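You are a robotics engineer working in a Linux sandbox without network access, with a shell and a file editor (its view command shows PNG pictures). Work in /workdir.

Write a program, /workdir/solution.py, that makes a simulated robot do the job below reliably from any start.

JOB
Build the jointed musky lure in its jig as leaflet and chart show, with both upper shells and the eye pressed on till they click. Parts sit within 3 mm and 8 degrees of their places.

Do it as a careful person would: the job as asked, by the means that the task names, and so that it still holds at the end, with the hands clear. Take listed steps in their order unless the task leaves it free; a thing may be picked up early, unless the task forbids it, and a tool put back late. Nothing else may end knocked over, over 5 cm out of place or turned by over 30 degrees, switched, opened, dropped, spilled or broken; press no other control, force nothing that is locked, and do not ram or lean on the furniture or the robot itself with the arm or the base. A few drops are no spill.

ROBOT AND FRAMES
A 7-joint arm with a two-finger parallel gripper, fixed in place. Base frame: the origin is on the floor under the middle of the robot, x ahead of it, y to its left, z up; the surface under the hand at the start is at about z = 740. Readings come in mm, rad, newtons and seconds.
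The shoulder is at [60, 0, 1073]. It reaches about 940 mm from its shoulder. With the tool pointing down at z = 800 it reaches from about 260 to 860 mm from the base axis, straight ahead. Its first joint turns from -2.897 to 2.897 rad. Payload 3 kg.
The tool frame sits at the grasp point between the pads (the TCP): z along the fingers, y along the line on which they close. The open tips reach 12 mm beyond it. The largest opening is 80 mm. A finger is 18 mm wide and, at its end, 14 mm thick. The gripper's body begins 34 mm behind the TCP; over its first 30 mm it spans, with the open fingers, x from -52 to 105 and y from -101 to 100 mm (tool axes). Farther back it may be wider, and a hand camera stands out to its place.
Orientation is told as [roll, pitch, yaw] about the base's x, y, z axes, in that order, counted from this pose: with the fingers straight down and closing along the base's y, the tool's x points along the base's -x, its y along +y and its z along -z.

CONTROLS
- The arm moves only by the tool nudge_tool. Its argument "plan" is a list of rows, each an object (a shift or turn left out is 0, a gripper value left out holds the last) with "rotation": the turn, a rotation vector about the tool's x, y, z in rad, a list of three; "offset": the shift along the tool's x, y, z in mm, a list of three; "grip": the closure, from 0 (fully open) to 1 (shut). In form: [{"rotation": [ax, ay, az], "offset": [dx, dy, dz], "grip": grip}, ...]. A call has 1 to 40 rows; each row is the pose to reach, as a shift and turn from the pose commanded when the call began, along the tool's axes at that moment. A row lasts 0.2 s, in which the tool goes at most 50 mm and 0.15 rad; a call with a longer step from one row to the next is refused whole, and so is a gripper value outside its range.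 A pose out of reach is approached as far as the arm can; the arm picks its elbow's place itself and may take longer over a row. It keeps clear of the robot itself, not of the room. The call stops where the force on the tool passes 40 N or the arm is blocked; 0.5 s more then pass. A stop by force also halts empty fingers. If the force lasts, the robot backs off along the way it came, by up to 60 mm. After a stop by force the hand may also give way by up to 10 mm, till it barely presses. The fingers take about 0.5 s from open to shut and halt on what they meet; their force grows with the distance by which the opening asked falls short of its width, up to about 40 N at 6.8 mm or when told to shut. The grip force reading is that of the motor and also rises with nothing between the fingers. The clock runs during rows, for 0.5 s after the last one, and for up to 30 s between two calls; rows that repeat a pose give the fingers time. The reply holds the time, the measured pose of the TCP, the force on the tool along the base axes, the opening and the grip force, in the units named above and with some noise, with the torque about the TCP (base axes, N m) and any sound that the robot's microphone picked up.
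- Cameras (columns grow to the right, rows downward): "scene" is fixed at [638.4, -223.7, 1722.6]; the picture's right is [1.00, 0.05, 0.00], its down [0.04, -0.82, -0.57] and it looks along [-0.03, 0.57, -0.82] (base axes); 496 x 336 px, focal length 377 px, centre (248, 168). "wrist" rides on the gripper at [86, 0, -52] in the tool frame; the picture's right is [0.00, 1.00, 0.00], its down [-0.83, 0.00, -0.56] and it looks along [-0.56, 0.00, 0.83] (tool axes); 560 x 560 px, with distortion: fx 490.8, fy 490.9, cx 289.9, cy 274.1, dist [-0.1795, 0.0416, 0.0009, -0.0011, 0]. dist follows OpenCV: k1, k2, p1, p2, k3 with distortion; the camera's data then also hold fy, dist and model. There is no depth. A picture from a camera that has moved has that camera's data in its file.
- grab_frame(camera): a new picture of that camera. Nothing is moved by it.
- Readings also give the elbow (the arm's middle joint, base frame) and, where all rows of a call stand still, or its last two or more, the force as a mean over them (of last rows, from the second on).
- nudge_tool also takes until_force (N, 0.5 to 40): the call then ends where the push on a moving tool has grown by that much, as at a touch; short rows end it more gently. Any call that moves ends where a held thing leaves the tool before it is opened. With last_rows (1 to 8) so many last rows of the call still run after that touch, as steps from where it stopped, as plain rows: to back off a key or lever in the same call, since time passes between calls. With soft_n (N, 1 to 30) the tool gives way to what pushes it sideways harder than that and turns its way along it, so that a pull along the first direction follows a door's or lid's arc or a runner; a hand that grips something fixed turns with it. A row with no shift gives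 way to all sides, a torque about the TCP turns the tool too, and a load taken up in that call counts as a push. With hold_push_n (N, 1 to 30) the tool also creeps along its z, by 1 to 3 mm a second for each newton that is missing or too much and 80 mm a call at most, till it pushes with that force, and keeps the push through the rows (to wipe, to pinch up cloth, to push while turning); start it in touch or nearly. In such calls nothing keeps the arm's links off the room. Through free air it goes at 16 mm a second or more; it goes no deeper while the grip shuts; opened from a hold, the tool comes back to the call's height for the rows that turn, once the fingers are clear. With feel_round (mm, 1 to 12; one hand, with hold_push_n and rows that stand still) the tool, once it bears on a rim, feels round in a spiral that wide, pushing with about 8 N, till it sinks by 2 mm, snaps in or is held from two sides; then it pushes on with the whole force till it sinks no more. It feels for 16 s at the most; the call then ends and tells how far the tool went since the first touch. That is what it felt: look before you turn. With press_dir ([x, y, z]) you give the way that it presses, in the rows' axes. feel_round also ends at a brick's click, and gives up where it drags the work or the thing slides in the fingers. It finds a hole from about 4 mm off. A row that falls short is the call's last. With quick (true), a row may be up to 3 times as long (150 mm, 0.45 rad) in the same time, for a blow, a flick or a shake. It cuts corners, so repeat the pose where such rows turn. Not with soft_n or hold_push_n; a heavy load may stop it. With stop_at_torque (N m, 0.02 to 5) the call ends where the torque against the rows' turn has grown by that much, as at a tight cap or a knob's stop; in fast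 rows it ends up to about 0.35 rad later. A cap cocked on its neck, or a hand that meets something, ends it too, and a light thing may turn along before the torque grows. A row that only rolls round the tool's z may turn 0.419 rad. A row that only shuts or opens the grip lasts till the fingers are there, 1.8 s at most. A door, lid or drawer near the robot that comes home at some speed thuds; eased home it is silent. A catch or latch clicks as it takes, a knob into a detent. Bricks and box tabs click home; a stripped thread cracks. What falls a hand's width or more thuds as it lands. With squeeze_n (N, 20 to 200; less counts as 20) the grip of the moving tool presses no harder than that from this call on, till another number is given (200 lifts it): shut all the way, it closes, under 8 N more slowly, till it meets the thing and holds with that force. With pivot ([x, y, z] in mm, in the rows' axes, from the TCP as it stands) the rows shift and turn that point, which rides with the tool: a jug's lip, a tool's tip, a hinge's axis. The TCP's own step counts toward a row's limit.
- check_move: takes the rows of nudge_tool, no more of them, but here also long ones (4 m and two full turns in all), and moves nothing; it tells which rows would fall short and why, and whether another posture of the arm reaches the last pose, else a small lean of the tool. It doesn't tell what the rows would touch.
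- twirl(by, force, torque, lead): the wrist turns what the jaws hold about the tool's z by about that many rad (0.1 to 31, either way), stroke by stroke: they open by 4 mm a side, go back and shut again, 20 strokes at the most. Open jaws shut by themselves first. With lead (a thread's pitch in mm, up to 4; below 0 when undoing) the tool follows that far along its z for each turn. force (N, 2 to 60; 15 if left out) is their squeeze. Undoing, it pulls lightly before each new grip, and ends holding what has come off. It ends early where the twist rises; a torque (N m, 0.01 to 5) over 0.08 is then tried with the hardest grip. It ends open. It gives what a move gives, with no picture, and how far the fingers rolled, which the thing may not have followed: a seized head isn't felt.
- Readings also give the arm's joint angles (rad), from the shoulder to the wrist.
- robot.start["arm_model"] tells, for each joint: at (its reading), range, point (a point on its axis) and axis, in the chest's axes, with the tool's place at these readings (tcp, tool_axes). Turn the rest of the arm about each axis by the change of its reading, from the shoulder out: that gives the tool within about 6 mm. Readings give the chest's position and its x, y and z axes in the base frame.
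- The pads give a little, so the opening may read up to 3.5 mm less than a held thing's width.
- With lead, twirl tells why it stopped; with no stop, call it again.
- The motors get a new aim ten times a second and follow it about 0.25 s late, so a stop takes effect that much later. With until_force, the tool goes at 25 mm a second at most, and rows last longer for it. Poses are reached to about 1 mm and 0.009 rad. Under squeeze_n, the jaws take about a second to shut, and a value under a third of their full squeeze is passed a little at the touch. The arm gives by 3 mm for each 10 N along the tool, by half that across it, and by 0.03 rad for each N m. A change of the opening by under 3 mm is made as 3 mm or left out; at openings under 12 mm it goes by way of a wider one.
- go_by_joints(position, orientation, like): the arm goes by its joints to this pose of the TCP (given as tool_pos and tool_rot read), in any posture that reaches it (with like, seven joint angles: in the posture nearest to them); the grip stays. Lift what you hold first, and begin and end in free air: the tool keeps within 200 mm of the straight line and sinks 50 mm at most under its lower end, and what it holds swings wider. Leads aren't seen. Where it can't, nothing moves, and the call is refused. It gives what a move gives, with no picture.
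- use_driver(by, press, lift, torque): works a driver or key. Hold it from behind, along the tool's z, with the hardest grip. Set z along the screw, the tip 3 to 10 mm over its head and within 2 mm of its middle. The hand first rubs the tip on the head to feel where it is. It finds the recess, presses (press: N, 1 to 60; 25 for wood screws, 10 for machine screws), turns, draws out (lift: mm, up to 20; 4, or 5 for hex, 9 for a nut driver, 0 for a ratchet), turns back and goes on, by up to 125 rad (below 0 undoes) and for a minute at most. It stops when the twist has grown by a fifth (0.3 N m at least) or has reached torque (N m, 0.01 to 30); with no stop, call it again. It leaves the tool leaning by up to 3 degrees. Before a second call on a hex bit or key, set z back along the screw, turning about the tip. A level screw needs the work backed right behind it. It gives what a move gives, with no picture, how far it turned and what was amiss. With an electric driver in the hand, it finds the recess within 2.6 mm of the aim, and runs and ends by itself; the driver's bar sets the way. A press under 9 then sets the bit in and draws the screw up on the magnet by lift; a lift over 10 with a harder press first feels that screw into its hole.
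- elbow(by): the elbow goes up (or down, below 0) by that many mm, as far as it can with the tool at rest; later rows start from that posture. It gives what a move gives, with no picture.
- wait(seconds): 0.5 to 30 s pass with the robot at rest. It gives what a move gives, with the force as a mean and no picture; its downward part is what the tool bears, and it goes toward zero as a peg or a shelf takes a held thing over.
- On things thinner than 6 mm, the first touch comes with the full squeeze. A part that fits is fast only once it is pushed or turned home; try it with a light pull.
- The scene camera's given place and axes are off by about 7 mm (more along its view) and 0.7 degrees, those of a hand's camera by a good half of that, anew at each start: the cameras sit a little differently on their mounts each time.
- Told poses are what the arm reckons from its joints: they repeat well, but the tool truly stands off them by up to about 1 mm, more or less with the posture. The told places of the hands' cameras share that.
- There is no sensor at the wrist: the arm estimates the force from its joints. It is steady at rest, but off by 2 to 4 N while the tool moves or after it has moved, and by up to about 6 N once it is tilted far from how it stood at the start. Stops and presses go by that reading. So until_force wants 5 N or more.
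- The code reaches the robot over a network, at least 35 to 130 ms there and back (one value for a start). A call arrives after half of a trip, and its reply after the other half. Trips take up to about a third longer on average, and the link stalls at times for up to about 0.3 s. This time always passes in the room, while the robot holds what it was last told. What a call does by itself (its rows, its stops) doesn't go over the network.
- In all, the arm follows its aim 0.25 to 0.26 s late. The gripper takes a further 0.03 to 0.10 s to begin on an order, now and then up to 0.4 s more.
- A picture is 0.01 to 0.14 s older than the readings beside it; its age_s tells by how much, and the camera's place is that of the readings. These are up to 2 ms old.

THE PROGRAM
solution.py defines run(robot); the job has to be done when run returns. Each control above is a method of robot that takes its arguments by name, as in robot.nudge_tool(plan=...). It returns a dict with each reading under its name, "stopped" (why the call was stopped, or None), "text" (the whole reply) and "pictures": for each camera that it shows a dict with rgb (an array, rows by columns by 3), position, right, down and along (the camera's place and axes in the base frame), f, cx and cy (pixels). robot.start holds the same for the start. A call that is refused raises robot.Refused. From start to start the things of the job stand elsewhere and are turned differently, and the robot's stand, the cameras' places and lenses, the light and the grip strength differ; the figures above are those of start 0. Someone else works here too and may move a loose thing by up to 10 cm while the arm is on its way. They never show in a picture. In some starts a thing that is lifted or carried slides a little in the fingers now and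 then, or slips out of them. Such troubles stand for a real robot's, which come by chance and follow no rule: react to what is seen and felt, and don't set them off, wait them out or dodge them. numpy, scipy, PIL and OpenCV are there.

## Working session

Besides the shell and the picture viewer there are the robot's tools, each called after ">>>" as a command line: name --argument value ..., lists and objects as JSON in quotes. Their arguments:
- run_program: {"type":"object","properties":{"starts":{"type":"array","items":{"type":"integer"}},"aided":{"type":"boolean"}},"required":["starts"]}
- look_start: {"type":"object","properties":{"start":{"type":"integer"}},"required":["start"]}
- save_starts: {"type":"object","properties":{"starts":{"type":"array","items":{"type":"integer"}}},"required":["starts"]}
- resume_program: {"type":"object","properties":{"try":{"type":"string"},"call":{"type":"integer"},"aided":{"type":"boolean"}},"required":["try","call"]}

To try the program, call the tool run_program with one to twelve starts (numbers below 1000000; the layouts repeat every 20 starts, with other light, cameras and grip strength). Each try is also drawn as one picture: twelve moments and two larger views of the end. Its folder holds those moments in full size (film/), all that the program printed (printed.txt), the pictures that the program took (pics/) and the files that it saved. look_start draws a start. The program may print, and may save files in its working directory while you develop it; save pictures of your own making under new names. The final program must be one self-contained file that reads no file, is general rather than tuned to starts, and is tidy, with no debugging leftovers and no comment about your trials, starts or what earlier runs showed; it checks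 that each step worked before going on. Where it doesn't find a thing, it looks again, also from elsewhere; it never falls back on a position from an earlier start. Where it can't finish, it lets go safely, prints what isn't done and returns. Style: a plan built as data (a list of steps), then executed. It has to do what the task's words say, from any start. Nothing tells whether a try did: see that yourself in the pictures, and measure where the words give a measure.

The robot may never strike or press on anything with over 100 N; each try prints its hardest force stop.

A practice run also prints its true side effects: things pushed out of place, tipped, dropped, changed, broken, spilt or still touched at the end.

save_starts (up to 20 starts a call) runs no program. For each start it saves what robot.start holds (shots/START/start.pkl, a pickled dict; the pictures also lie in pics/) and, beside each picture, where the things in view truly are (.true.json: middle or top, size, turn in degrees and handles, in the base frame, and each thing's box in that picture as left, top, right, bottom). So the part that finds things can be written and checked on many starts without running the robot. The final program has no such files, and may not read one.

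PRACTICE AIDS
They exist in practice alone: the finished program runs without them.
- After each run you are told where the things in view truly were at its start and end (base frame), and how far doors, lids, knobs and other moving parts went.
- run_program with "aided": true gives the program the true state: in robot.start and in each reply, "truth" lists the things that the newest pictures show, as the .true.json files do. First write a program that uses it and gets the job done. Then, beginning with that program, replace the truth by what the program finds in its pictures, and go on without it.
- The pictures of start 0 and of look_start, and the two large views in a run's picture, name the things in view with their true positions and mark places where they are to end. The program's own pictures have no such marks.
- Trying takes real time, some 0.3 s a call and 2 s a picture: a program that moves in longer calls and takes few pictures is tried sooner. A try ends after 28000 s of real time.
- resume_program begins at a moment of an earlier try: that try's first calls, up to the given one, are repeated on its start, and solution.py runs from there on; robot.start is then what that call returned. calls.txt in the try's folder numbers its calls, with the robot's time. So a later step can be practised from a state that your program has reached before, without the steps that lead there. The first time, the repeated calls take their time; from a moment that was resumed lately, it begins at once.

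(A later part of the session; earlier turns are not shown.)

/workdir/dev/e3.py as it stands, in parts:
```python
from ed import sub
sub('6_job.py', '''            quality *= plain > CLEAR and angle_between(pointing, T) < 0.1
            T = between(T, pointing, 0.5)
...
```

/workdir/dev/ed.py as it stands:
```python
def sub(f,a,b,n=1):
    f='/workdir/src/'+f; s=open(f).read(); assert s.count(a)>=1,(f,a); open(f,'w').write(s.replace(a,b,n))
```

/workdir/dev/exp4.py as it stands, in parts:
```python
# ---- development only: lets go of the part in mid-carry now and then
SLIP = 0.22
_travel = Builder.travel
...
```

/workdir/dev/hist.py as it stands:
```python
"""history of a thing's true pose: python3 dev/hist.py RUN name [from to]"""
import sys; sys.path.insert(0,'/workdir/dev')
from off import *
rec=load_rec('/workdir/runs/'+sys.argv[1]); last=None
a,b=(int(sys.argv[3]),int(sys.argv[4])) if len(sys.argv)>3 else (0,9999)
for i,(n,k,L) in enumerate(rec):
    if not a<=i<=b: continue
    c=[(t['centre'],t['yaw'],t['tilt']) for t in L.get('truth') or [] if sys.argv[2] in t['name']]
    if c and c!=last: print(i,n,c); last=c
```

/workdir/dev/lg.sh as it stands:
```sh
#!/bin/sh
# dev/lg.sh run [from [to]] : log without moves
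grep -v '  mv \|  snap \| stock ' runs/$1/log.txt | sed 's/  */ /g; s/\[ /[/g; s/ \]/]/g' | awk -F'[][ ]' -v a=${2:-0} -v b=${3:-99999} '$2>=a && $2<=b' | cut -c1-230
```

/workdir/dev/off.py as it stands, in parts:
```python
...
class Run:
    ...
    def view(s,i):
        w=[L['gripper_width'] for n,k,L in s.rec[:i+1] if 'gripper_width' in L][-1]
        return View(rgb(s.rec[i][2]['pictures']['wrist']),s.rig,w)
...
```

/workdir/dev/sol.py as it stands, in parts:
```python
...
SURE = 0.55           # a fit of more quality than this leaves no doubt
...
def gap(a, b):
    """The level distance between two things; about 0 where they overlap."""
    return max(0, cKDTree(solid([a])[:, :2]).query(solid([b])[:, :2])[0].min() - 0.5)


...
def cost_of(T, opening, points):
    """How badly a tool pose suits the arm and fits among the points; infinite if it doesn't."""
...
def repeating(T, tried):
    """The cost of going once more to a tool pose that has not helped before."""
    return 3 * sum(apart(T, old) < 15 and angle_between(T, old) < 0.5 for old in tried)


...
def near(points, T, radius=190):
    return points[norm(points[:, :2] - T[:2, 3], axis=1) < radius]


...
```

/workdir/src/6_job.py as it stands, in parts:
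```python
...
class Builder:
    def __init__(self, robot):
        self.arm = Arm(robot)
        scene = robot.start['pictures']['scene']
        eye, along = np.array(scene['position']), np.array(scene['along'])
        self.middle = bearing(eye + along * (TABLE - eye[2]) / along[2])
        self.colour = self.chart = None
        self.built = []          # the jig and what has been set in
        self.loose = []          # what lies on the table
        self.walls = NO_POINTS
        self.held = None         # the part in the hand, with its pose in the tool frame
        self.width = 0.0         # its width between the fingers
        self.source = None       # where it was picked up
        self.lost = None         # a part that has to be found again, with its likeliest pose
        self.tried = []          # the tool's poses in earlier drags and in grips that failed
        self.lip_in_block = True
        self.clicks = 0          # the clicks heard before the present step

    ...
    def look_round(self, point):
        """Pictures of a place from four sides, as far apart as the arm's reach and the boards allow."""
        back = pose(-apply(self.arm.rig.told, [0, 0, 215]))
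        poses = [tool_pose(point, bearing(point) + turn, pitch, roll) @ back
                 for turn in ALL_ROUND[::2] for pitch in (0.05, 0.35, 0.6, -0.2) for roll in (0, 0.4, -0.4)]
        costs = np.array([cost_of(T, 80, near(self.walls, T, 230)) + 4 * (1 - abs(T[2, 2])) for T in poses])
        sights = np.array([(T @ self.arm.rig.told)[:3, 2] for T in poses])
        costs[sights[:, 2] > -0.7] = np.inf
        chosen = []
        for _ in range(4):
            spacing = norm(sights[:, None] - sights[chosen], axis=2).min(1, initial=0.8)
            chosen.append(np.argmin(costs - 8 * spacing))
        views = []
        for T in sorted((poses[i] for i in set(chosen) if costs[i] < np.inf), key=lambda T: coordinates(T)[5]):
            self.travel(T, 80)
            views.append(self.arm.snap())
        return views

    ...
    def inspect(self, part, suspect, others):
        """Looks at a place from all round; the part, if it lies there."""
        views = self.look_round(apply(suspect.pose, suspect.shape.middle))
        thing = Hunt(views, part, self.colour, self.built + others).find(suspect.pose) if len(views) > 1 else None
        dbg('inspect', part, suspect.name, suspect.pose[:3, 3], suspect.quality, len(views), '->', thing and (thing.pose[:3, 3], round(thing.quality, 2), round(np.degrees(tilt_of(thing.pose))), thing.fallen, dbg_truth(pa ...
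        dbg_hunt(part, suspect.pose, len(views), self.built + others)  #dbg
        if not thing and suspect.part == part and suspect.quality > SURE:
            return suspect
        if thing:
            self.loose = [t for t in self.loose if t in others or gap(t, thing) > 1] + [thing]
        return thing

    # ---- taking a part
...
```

```bash
cd /workdir/dev; cat > e4.py <<'EOF'
from ed import sub
sub('6_job.py', '''        costs = np.array([cost_of(T, 80, near(self.walls, T, 230)) + 4 * (1 - abs(T[2, 2])) for T in poses])
''', '''        costs = np.array([cost_of(T, 80, near(self.walls, T, 230)) + 4 * (1 - abs(T[2, 2])) + repeating(T, self.tried)
                          for T in poses])
''')
sub('6_job.py', '''        if not thing and suspect.part == part and suspect.quality > SURE:
            return suspect
        if thing:
            self.loose = [t for t in self.loose if t in others or gap(t, thing) > 1] + [thing]
        return thing
''', '''        if not thing:
            self.tried += [view.tool for view in views]
            return suspect if suspect.part == part and suspect.quality > SURE else None
        self.loose = [t for t in self.loose if t in others or gap(t, thing) > 1] + [thing]
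        return thing
''')
sub('6_job.py', "# the tool's poses in earlier drags and in grips that failed", "# the tool's poses in drags, and in grips and looks that failed")
EOF
python3 e4.py; cd ..; sed -i 's/^SLIP = 0.22/SLIP = 0.2/' dev/exp4.py; ./build.sh dev/dbg.py dev/exp4.py; python3 -c "import solution"
```

```text
(no output)
```

>>> run_program --starts '[135,136,137,138,139,140,141,142]' --aided true

```text
start 135: the program ran to its end; ended at 943 s after 522 calls; force stops 0; side effects: none; picture: runs/043_start135/film.png
truly, at the start (base frame, mm): lower head shell middle [353.0, 372.0, 749.0], turned -23.0 degrees; lower tail shell middle [249.0, 699.0, 749.0], turned 30.0 degrees; wire hanger middle [618.0, 481.0, 748.0], turned -83.0 degrees; wire hanger middle [328.0, 618.0, 748.0], turned 171.0 degrees; wire hanger middle [224.0, 519.0, 748.0], turned -67.0 degrees; wire hanger middle [402.0, 750.0, 748.0], turned 25.0 degrees; joint link middle [489.0, 649.0, 748.0], turned 47.0 degrees; large ballast slug middle [512.0, 233.0, 748.0], turned 75.0 degrees; small ballast slug middle [710.0, 352.0, 748.0], turned -139.0 degrees; rattle chamber middle [486.0, 313.0, 748.0], turned 126.0 degrees; diving lip middle [679.0, 442.0, 763.0], turned -71.0 degrees; upper head shell middle [592.0, 118.0, 751.0], turned -135.0 degrees; upper tail shell middle [776.0, 183.0, 749.0], turned 35.0 degrees; glass eye middle [713.0, 248.0, 745.0], turned -175.0 degrees
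truly, at the end (base frame, mm): lower head shell middle [568.0, 388.0, 761.0], turned -45.0 degrees; lower tail shell middle [462.0, 494.0, 761.0], turned -45.0 degrees; wire hanger middle [563.0, 361.0, 769.0], turned -136.0 degrees; wire hanger middle [442.0, 489.0, 769.0], turned -136.0 degrees; wire hanger middle [427.0, 527.0, 769.0], turned 136.0 degrees; wire hanger middle [626.0, 330.0, 769.0], turned -43.0 degrees; joint link middle [502.0, 453.0, 769.0], turned -46.0 degrees; diving lip middle [578.0, 332.0, 770.0], turned 135.0 degrees; upper head shell middle [568.0, 388.0, 781.0], turned -45.0 degrees; upper tail shell middle [462.0, 494.0, 779.0], turned -45.0 degrees; glass eye middle [605.0, 351.0, 793.0], turned -5.0 degrees; slotted block middle [674.0, 441.0, 747.0], turned -71.0 degrees; leaflet middle [618.0, 825.0, 873.0], turned -34.0 degrees; lure chart middle [938.0, 459.0, 873.0], turned -56.0 degrees
Trying again: the part has slipped from the fingers.
Trying again: the part has slipped from the fingers.
Trying again: the part has slipped from the fingers.
Trying again: the part has slipped from the fingers.
Trying again: the part has slipped from the fingers.
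The lure is built.

start 136: the program ran to its end; ended at 708 s after 435 calls; force stops 0; side effects: none; picture: runs/043_start136/film.png
truly, at the start (base frame, mm): lower head shell middle [243.0, 474.0, 749.0], turned -19.0 degrees; lower tail shell middle [244.0, 745.0, 749.0], turned -126.0 degrees; wire hanger middle [635.0, 572.0, 748.0], turned -148.0 degrees; wire hanger middle [494.0, 557.0, 748.0], turned -105.0 degrees; wire hanger middle [544.0, 532.0, 748.0], turned -115.0 degrees; joint link middle [586.0, 477.0, 748.0], turned 144.0 degrees; large ballast slug middle [638.0, 498.0, 748.0], turned 116.0 degrees; small ballast slug middle [930.0, 153.0, 748.0], turned -10.0 degrees; rattle chamber middle [724.0, 223.0, 748.0], turned -6.0 degrees; diving lip middle [682.0, 430.0, 763.0], turned -63.0 degrees; upper head shell middle [629.0, 132.0, 751.0], turned 179.0 degrees; upper tail shell middle [826.0, 184.0, 749.0], turned 12.0 degrees; glass eye middle [752.0, -13.0, 745.0], turned 159.0 degrees; slotted block middle [678.0, 427.0, 747.0], turned -63.0 degrees
truly, at the end (base frame, mm): lower head shell middle [604.0, 352.0, 761.0], turned -45.0 degrees; lower tail shell middle [497.0, 458.0, 761.0], turned -45.0 degrees; wire hanger middle [599.0, 325.0, 769.0], turned -133.0 degrees; wire hanger middle [662.0, 295.0, 769.0], turned -43.0 degrees; wire hanger middle [462.0, 491.0, 769.0], turned 136.0 degrees; wire hanger middle [477.0, 453.0, 769.0], turned -136.0 degrees; joint link middle [538.0, 418.0, 769.0], turned 135.0 degrees; diving lip middle [614.0, 297.0, 770.0], turned -44.0 degrees; upper head shell middle [604.0, 352.0, 781.0], turned -44.0 degrees; upper tail shell middle [497.0, 458.0, 779.0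], turned -45.0 degrees; glass eye middle [641.0, 316.0, 793.0], turned 152.0 degrees; slotted block middle [678.0, 427.0, 747.0], turned -63.0 degrees; leaflet middle [626.0, 802.0, 873.0], turned -48.0 degrees
Trying again: the part has slipped from the fingers.
Trying again: the part has slipped from the fingers.
Trying again: the part has slipped from the fingers.
Trying again: the part has slipped from the fingers.
Trying again: the wire hanger is not in the fingers.
Trying again: the part has slipped from the fingers.
The lure is built.

start 137: the program ran to its end; ended at 549 s after 315 calls; force stops 0; side effects: none; picture: runs/043_start137/film.png
truly, at the start (base frame, mm): lower head shell middle [315.0, 569.0, 749.0], turned -45.0 degrees; lower tail shell middle [454.0, 613.0, 749.0], turned -74.0 degrees; wire hanger middle [541.0, 649.0, 748.0], turned -12.0 degrees; wire hanger middle [206.0, 469.0, 748.0], turned -59.0 degrees; wire hanger middle [389.0, 711.0, 748.0], turned 116.0 degrees; joint link middle [312.0, 339.0, 748.0], turned 92.0 degrees; large ballast slug middle [421.0, 316.0, 748.0], turned -122.0 degrees; rattle chamber middle [606.0, 526.0, 748.0], turned 123.0 degrees; diving lip middle [749.0, 359.0, 763.0], turned -26.0 degrees; upper head shell middle [754.0, -32.0, 751.0], turned 131.0 degrees; upper tail shell middle [936.0, 124.0, 749.0], turned 118.0 degrees; glass eye middle [464.0, 231.0, 745.0], turned 143.0 degrees
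truly, at the end (base frame, mm): lower head shell middle [603.0, 352.0, 761.0], turned -45.0 degrees; lower tail shell middle [497.0, 458.0, 761.0], turned -45.0 degrees; wire hanger middle [662.0, 295.0, 769.0], turned -44.0 degrees; wire hanger middle [599.0, 325.0, 769.0], turned -135.0 degrees; wire hanger middle [462.0, 491.0, 769.0], turned 136.0 degrees; wire hanger middle [478.0, 454.0, 769.0], turned -134.0 degrees; joint link middle [538.0, 418.0, 769.0], turned -45.0 degrees; diving lip middle [612.0, 296.0, 770.0], turned -44.0 degrees; upper head shell middle [603.0, 352.0, 781.0], turned -45.0 degrees; upper tail shell middle [497.0, 458.0, 779.0], turned -45.0 degrees; glass eye middle [640.0, 316.0, 793.0], turned 144.0 degrees; slotted block middle [747.0, 354.0, 747.0], turned -26.0 degrees; leaflet middle [654.0, 757.0, 873.0], turned -37.0 degrees; lure chart middle [963.0, 372.0, 873.0], turned -49.0 degrees
Trying again: the part has slipped from the fingers.
Trying again: there was no room to take the upper tail shell.
The lure is built.

start 138: the program ran to its end; ended at 782 s after 460 calls; force stops 0; side effects: none; picture: runs/043_start138/film.png
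truly, at the start (base frame, mm): lower head shell middle [112.0, 501.0, 749.0], turned -105.0 degrees; lower tail shell middle [314.0, 692.0, 749.0], turned 121.0 degrees; wire hanger middle [257.0, 806.0, 748.0], turned -48.0 degrees; wire hanger middle [218.0, 746.0, 748.0], turned 36.0 degrees; joint link middle [394.0, 391.0, 748.0], turned -123.0 degrees; large ballast slug middle [490.0, 323.0, 748.0], turned 60.0 degrees; small ballast slug middle [557.0, 291.0, 748.0], turned 44.0 degrees; diving lip middle [661.0, 457.0, 763.0], turned -54.0 degrees; upper head shell middle [694.0, 209.0, 751.0], turned -43.0 degrees; upper tail shell middle [737.0, 317.0, 749.0], turned -86.0 degrees; glass eye middle [611.0, 117.0, 745.0], turned -160.0 degrees
truly, at the end (base frame, mm): lower head shell middle [532.0, 423.0, 761.0], turned -45.0 degrees; lower tail shell middle [425.0, 530.0, 761.0], turned -44.0 degrees; wire hanger middle [528.0, 396.0, 769.0], turned -134.0 degrees; wire hanger middle [591.0, 366.0, 769.0], turned -46.0 degrees; wire hanger middle [390.0, 562.0, 769.0], turned 137.0 degrees; wire hanger middle [405.0, 525.0, 769.0], turned -135.0 degrees; joint link middle [466.0, 489.0, 769.0], turned 134.0 degrees; diving lip middle [543.0, 368.0, 770.0], turned -44.0 degrees; upper head shell middle [532.0, 423.0, 781.0], turned -45.0 degrees; upper tail shell middle [425.0, 530.0, 779.0], turned -44.0 degrees; glass eye middle [570.0, 387.0, 793.0], turned -145.0 degrees; slotted block middle [657.0, 455.0, 747.0], turned -53.0 degrees; leaflet middle [502.0, 872.0, 873.0], turned -44.0 degrees
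Trying again: the part has slipped from the fingers.
Trying again: the part has slipped from the fingers.
Trying again: the part has slipped from the fingers.
Trying again: the part has slipped from the fingers.
Trying again: there was no room to take the upper tail shell.
The lure is built.

start 139: the program ran to its end; ended at 718 s after 438 calls; force stops 0; side effects: none; picture: runs/043_start139/film.png
truly, at the start (base frame, mm): lower head shell middle [197.0, 537.0, 749.0], turned 47.0 degrees; lower tail shell middle [362.0, 721.0, 749.0], turned 43.0 degrees; wire hanger middle [119.0, 815.0, 748.0], turned -97.0 degrees; wire hanger middle [286.0, 808.0, 748.0], turned 5.0 degrees; wire hanger middle [199.0, 689.0, 748.0], turned 153.0 degrees; joint link middle [380.0, 426.0, 748.0], turned -111.0 degrees; large ballast slug middle [837.0, 109.0, 748.0], turned 12.0 degrees; small ballast slug middle [735.0, 271.0, 748.0], turned 11.0 degrees; rattle chamber middle [501.0, 661.0, 748.0], turned -3.0 degrees; diving lip middle [650.0, 453.0, 763.0], turned -53.0 degrees; upper head shell middle [576.0, 177.0, 751.0], turned 145.0 degrees; upper tail shell middle [776.0, 359.0, 749.0], turned 128.0 degrees
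truly, at the end (base frame, mm): lower head shell middle [532.0, 423.0, 761.0], turned -45.0 degrees; lower tail shell middle [425.0, 529.0, 761.0], turned -44.0 degrees; wire hanger middle [527.0, 395.0, 769.0], turned -135.0 degrees; wire hanger middle [591.0, 366.0, 769.0], turned -44.0 degrees; wire hanger middle [391.0, 562.0, 769.0], turned 136.0 degrees; wire hanger middle [406.0, 524.0, 769.0], turned -134.0 degrees; joint link middle [466.0, 489.0, 769.0], turned 136.0 degrees; diving lip middle [542.0, 365.0, 770.0], turned -39.0 degrees; upper head shell middle [532.0, 423.0, 781.0], turned -45.0 degrees; upper tail shell middle [425.0, 529.0, 779.0], turned -44.0 degrees; glass eye middle [569.0, 386.0, 793.0], turned 120.0 degrees; slotted block middle [646.0, 449.0, 747.0], turned -53.0 degrees; leaflet middle [550.0, 866.0, 873.0], turned -41.0 degrees; lure chart middle [901.0, 519.0, 873.0], turned -30.0 degrees
Trying again: the part has slipped from the fingers.
Trying again: the part has slipped from the fingers.
Trying again: the part has slipped from the fingers.
Trying again: the part has slipped from the fingers.
Trying again: the part has slipped from the fingers.
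Trying again: the glass eye has slid in the fingers.
The lure is built.

start 140: the program ran to its end; ended at 460 s after 235 calls; force stops 0; side effects: none; picture: runs/043_start140/film.png
truly, at the start (base frame, mm): lower head shell middle [226.0, 548.0, 749.0], turned 112.0 degrees; lower tail shell middle [282.0, 738.0, 749.0], turned -143.0 degrees; wire hanger middle [426.0, 308.0, 748.0], turned -179.0 degrees; wire hanger middle [462.0, 592.0, 748.0], turned 138.0 degrees; wire hanger middle [440.0, 723.0, 748.0], turned -25.0 degrees; wire hanger middle [320.0, 469.0, 748.0], turned -102.0 degrees; joint link middle [399.0, 369.0, 748.0], turned 31.0 degrees; large ballast slug middle [804.0, 343.0, 748.0], turned -142.0 degrees; small ballast slug middle [565.0, 252.0, 748.0], turned 121.0 degrees; rattle chamber middle [571.0, 518.0, 748.0], turned -151.0 degrees; diving lip middle [731.0, 366.0, 763.0], turned -62.0 degrees; upper head shell middle [897.0, 125.0, 751.0], turned -146.0 degrees; upper tail shell middle [744.0, 210.0, 749.0], turned 29.0 degrees; glass eye middle [693.0, 294.0, 745.0], turned 48.0 degrees
truly, at the end (base frame, mm): lower head shell middle [567.0, 387.0, 761.0], turned -45.0 degrees; lower tail shell middle [462.0, 494.0, 761.0], turned -45.0 degrees; wire hanger middle [426.0, 308.0, 748.0], turned -179.0 degrees; wire hanger middle [462.0, 592.0, 748.0], turned 138.0 degrees; wire hanger middle [440.0, 723.0, 748.0], turned -25.0 degrees; wire hanger middle [320.0, 469.0, 748.0], turned -102.0 degrees; joint link middle [503.0, 454.0, 769.0], turned -46.0 degrees; large ballast slug middle [729.0, 464.0, 750.0], turned -171.0 degrees; small ballast slug middle [470.0, 482.0, 769.0], turned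 167.0 degrees; rattle chamber middle [540.0, 423.0, 769.0], turned -136.0 degrees; diving lip middle [730.0, 367.0, 763.0], turned -61.0 degrees; upper head shell middle [897.0, 125.0, 751.0], turned -146.0 degrees; upper tail shell middle [744.0, 210.0, 749.0], turned 29.0 degrees; glass eye middle [693.0, 294.0, 745.0], turned 48.0 degrees; slotted block middle [726.0, 365.0, 747.0], turned -61.0 degrees; lure chart middle [913.0, 440.0, 873.0], turned -43.0 degrees
Trying again: the part has slipped from the fingers.
Trying again: the part has slipped from the fingers.
Trying again: the part has slipped from the fingers.
Trying again: the part has slipped from the fingers.
Stopped: the large slug is not to be seen. Not done: large slug, wire hanger, wire hanger, wire hanger, wire hanger, diving lip, upper tail shell, upper head shell, glass eye.

start 141: the program ran to its end; ended at 1186 s after 643 calls; force stops 1, the hardest at 40 N; side effects: none; picture: runs/043_start141/film.png
truly, at the start (base frame, mm): lower head shell middle [229.0, 395.0, 749.0], turned 66.0 degrees; lower tail shell middle [374.0, 712.0, 749.0], turned 137.0 degrees; wire hanger middle [296.0, 603.0, 748.0], turned -66.0 degrees; wire hanger middle [509.0, 586.0, 748.0], turned -65.0 degrees; joint link middle [549.0, 608.0, 748.0], turned -39.0 degrees; large ballast slug middle [666.0, 227.0, 748.0], turned 22.0 degrees; small ballast slug middle [729.0, 295.0, 748.0], turned 23.0 degrees; rattle chamber middle [392.0, 384.0, 748.0], turned 5.0 degrees; diving lip middle [610.0, 526.0, 763.0], turned -77.0 degrees; upper head shell middle [407.0, 205.0, 751.0], turned 157.0 degrees; upper tail shell middle [797.0, 336.0, 749.0], turned 101.0 degrees; glass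 eye middle [576.0, 242.0, 745.0], turned -61.0 degrees
truly, at the end (base frame, mm): lower head shell middle [533.0, 422.0, 761.0], turned -45.0 degrees; lower tail shell middle [426.0, 529.0, 761.0], turned -44.0 degrees; wire hanger middle [406.0, 525.0, 769.0], turned -136.0 degrees; wire hanger middle [592.0, 365.0, 769.0], turned -44.0 degrees; wire hanger middle [391.0, 561.0, 769.0], turned 137.0 degrees; wire hanger middle [529.0, 394.0, 769.0], turned -134.0 degrees; joint link middle [467.0, 489.0, 769.0], turned -45.0 degrees; diving lip middle [543.0, 366.0, 770.0], turned -45.0 degrees; upper head shell middle [533.0, 422.0, 781.0], turned -44.0 degrees; upper tail shell middle [426.0, 529.0, 779.0], turned -44.0 degrees; glass eye middle [570.0, 386.0, 793.0], turned -54.0 degrees; slotted block middle [605.0, 525.0, 747.0], turned -77.0 degrees; leaflet middle [534.0, 855.0, 873.0], turned -45.0 degrees; lure chart middle [880.0, 542.0, 873.0], turned -40.0 degrees
Trying again: the fingers met something.
Trying again: the lower head shell has slid in the fingers.
Trying again: the joint link has slid in the fingers.
Trying again: the part has slipped from the fingers.
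Trying again: the part has slipped from the fingers.
Trying again: the part has slipped from the fingers.
Trying again: the part has slipped from the fingers.
Trying again: the part has slipped from the fingers.
Trying again: the part has slipped from the fingers.
The lure is built.

start 142: the program ran to its end; ended at 584 s after 346 calls; force stops 0; side effects: none; picture: runs/043_start142/film.png
truly, at the start (base frame, mm): lower head shell middle [218.0, 577.0, 749.0], turned 30.0 degrees; lower tail shell middle [364.0, 820.0, 749.0], turned 119.0 degrees; wire hanger middle [441.0, 395.0, 748.0], turned 9.0 degrees; wire hanger middle [314.0, 394.0, 748.0], turned -173.0 degrees; wire hanger middle [221.0, 692.0, 748.0], turned -108.0 degrees; wire hanger middle [402.0, 734.0, 748.0], turned 71.0 degrees; joint link middle [733.0, 451.0, 748.0], turned -30.0 degrees; large ballast slug middle [640.0, 272.0, 748.0], turned 42.0 degrees; small ballast slug middle [469.0, 326.0, 748.0], turned 15.0 degrees; rattle chamber middle [615.0, 530.0, 748.0], turned -50.0 degrees; diving lip middle [691.0, 512.0, 763.0], turned -61.0 degrees; upper head shell middle [727.0, 195.0, 751.0], turned -124.0 degrees; upper tail shell middle [518.0, 236.0, 749.0], turned 68.0 degrees; glass eye middle [737.0, 88.0, 745.0], turned 68.0 degrees
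truly, at the end (base frame, mm): lower head shell middle [533.0, 422.0, 761.0], turned -45.0 degrees; lower tail shell middle [426.0, 529.0, 761.0], turned -45.0 degrees; wire hanger middle [529.0, 394.0, 769.0], turned -133.0 degrees; wire hanger middle [406.0, 525.0, 769.0], turned -135.0 degrees; wire hanger middle [390.0, 563.0, 769.0], turned 136.0 degrees; wire hanger middle [592.0, 364.0, 769.0], turned -44.0 degrees; joint link middle [467.0, 489.0, 769.0], turned -46.0 degrees; diving lip middle [541.0, 366.0, 770.0], turned -46.0 degrees; upper head shell middle [533.0, 422.0, 781.0], turned -45.0 degrees; upper tail shell middle [426.0, 529.0, 779.0], turned -45.0 degrees; glass eye middle [570.0, 385.0, 793.0], turned 98.0 degrees; slotted block middle [686.0, 510.0, 747.0], turned -61.0 degrees; lure chart middle [886.0, 536.0, 873.0], turned -48.0 degrees
Trying again: the lower tail shell is not where it was.
Trying again: the part has slipped from the fingers.
Trying again: the lower head shell has slid in the fingers.
Trying again: the part has slipped from the fingers.
The lure is built.
```

```bash
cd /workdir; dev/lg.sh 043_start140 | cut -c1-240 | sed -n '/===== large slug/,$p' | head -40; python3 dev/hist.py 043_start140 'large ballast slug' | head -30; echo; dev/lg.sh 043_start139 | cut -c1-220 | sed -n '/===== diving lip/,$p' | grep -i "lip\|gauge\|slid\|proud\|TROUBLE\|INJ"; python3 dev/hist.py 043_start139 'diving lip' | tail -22
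```

```text
[92 147s] ===== large slug
[92 147s] choose large slug [804.56 342.77] cost 1.92 direct True open 35.84 [0. -10. 20.33]
[94 150s] look large slug 0.71 moved [0.94 0.39] 0.0 | true [1.5 0.2] dz 0.0 dyaw 142 tilt 0
[98 155s] shut 17.9 19.84 0.62 [0.84 -0.24 0.33] 0.0 | true [1.1 0.7] dz 0.0 dyaw 142 tilt 0
[100 158s] TROUBLE the part has slipped from the fingers
[111 179s] inspect large slug large slug [770.39 291.94 740.] 0.68 4 -> (array([770.51, 291.77, 740.]), 0.71, 0, False, '| true [1.5 -0.2] dz 0.0 dyaw 123 tilt 0')
[111 179s] choose large slug [770.51 291.77] cost 0.03 direct True open 35.95 [0. 0. 45.36]
[113 184s] look large slug 0.75 moved [-0.2 0.28] 0.0 | true [1.3 0.1] dz 0.0 dyaw 123 tilt 0
[117 188s] shut 18.0 19.95 0.66 [-0.68 0.07 0.05] 0.0 | true [1. 1.] dz 0.0 dyaw 123 tilt 0
[119 189s] INJECTED slip large slug [721.91 323.65 812.55]
[121 193s] TROUBLE the part has slipped from the fingers
[132 214s] inspect large slug large slug [768.75 292.45 740.] 0.64 4 -> (array([769.26, 292.13, 740.]), 0.72, 0, False, '| true [1.3 0.1] dz 0.0 dyaw 128 tilt 0')
[132 214s] choose large slug [769.26 292.13] cost 0.04 direct True open 35.95 [0. 0. 50.4]
[134 218s] look large slug 0.75 moved [-0.08 0.55] 0.0 | true [1.2 0.7] dz 0.0 dyaw 128 tilt 0
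[138 222s] shut 18.4 19.95 0.64 [0.5 -0.26 -0.05] -0.0 | true [0.6 0.3] dz 0.0 dyaw 128 tilt 0
[140 224s] INJECTED slip large slug [569.81 388.05 808.65]
[142 229s] TROUBLE the part has slipped from the fingers
[153 246s] inspect large slug large slug [625.11 457.37 740.] 0.57 4 -> (array([619.02, 450.73, 749.92]), 0.64, 90, True, '| true [1.4 -0.3] dz 10.9 dyaw -0 tilt 90')
[153 246s] choose large slug [619.02 450.73] cost 13.29 direct False open 36.0 [0. 0. 8.82]
[155 258s] look large slug 0.58 moved [0.01 0.28] 0.0 | true [1.4 -0.1] dz 10.9 dyaw -0 tilt 90
[160 264s] shut 18.4 20.0 1.0 [0. 0. 0.] 0.0 | true [1.3 -0.2] dz 10.3 dyaw 0 tilt 90
[161 266s] set down 12.27 [497.68 197.07] [0. 0. 23.33] 753.0
[162 268s] TROUBLE the part has slipped from the fingers
[173 285s] inspect large slug large slug [601.2 397.69 740.] 0 4 -> None
[181 325s] inspect large slug large slug [694. 614.69 740.] 0.17 4 -> None
[215 403s] inspect large slug small slug [119.08 283.99 740.] 0.16 4 -> None
[233 454s] Traceback (most recent call last):
0 start [([804.0, 343.0, 748.0], -142.0, 0)]
97 nudge_tool [([804.0, 342.0, 748.0], -142.0, 0)]
99 nudge_tool [([804.0, 342.0, 768.0], -142.0, 0)]
100 nudge_tool [([769.0, 292.0, 748.0], -130.0, 0)]
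116 nudge_tool [([770.0, 291.0, 748.0], -130.0, 0)]
118 nudge_tool [([770.0, 292.0, 768.0], -130.0, 0)]
119 nudge_tool [([768.0, 292.0, 748.0], -130.0, 0)]
137 nudge_tool [([769.0, 292.0, 748.0], -130.0, 0)]
139 nudge_tool [([769.0, 292.0, 768.0], -130.0, 0)]
140 nudge_tool [([641.0, 440.0, 750.0], 138.0, 90)]
141 nudge_tool [([623.0, 457.0, 750.0], -42.0, 90)]
161 nudge_tool [([623.0, 456.0, 770.0], -42.0, 90)]
162 nudge_tool [([674.0, 457.0, 750.0], -172.0, 90)]
163 nudge_tool [([729.0, 464.0, 750.0], -171.0, 90)]

[318 514s] ===== diving lip
[318 514s] choose block with lip [648.87 451.39] cost 0.28 direct True open 20.0 [0. 0. -0.08]
[320 517s] look block with lip 0.55 moved [0.85 0.6] -0.16 | true [-0.3 -1.] dz 0.0 dyaw 0 tilt 0
[320 517s] choose block with lip [649.72 451.99] cost 0.29 direct True open 20.0 [0. 0. -0.24]
[322 521s] look block with lip 0.59 moved [-0.68 0.26] 0.14 | true [-1. -0.7] dz 0.0 dyaw 0 tilt 0
[331 533s] gauge 0.19
[334 538s] proud 0.09 [0.35 0.78]
[335 541s] slid home 3.89
[340 549s] check diving lip 0.66 [0.24 -0.7] -0.2 | true [-0.4 -0.4] dz 0.0 dyaw -0 tilt 0
[350 570s] TROUBLE the part has slipped from the fingers
[374 612s] proud -0.09 [0.08 0.26]
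[381 622s] check diving lip 0.68 [0.68 -0.84] 0.26 | true [-0.1 -0.8] dz 0.0 dyaw -0 tilt 0
[392 645s] proud -0.14 [0.01 0.15]
[397 650s] lip out 0.72 [1.02 -3.17] 5.5 | true [-0.5 -0.7] dz 0.0 dyaw 0 tilt 0
[403 665s] lip out 0.71 [1.02 0.16] 4.95 | true [-0. -0.4] dz 0.0 dyaw 1 tilt 0
[412 676s] TROUBLE the glass eye has slid in the fingers
[428 700s] proud 0.95 [-0.24 1.35]
[436 714s] lip out 0.72 [1.12 -0.59] 5.95 | true [-0.3 0.1] dz 0.0 dyaw 0 tilt 0
0 start [([650.0, 453.0, 763.0], -53.0, 0)]
325 nudge_tool [([650.0, 453.0, 763.0], -53.0, 1)]
327 nudge_tool [([650.0, 453.0, 782.0], -53.0, 1)]
328 nudge_tool [([543.0, 367.0, 802.0], -45.0, 1)]
330 nudge_tool [([532.0, 357.0, 798.0], -45.0, 0)]
331 nudge_tool [([533.0, 356.0, 770.0], -45.0, 0)]
332 nudge_tool [([533.0, 355.0, 786.0], -45.0, 0)]
333 nudge_tool [([539.0, 364.0, 785.0], -45.0, 0)]
334 nudge_tool [([541.0, 364.0, 770.0], -45.0, 0)]
335 nudge_tool [([543.0, 367.0, 770.0], -45.0, 0)]
336 nudge_tool [([542.0, 366.0, 770.0], -45.0, 0)]
393 nudge_tool [([540.0, 363.0, 770.0], -40.0, 0)]
400 nudge_tool [([542.0, 365.0, 770.0], -41.0, 0)]
428 nudge_tool [([542.0, 365.0, 770.0], -39.0, 0)]
```

```bash
cd /workdir && ls && wc -l src/*.py && ls runs | tail -15
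```

```text
build.sh
dev
final.sh
pics
runs
shots
solution.py
src
start0
    77 src/0_base.py
   155 src/1_shapes.py
   228 src/2_fit.py
   282 src/3_find.py
   183 src/3_trace.py
   161 src/4_arm.py
   295 src/5_room.py
   721 src/6_job.py
  2102 total
039_start3018
040_start3013
041_start3013
042_start131
042_start132
042_start133
042_start134
043_start135
043_start136
043_start137
043_start138
043_start139
043_start140
043_start141
043_start142
```

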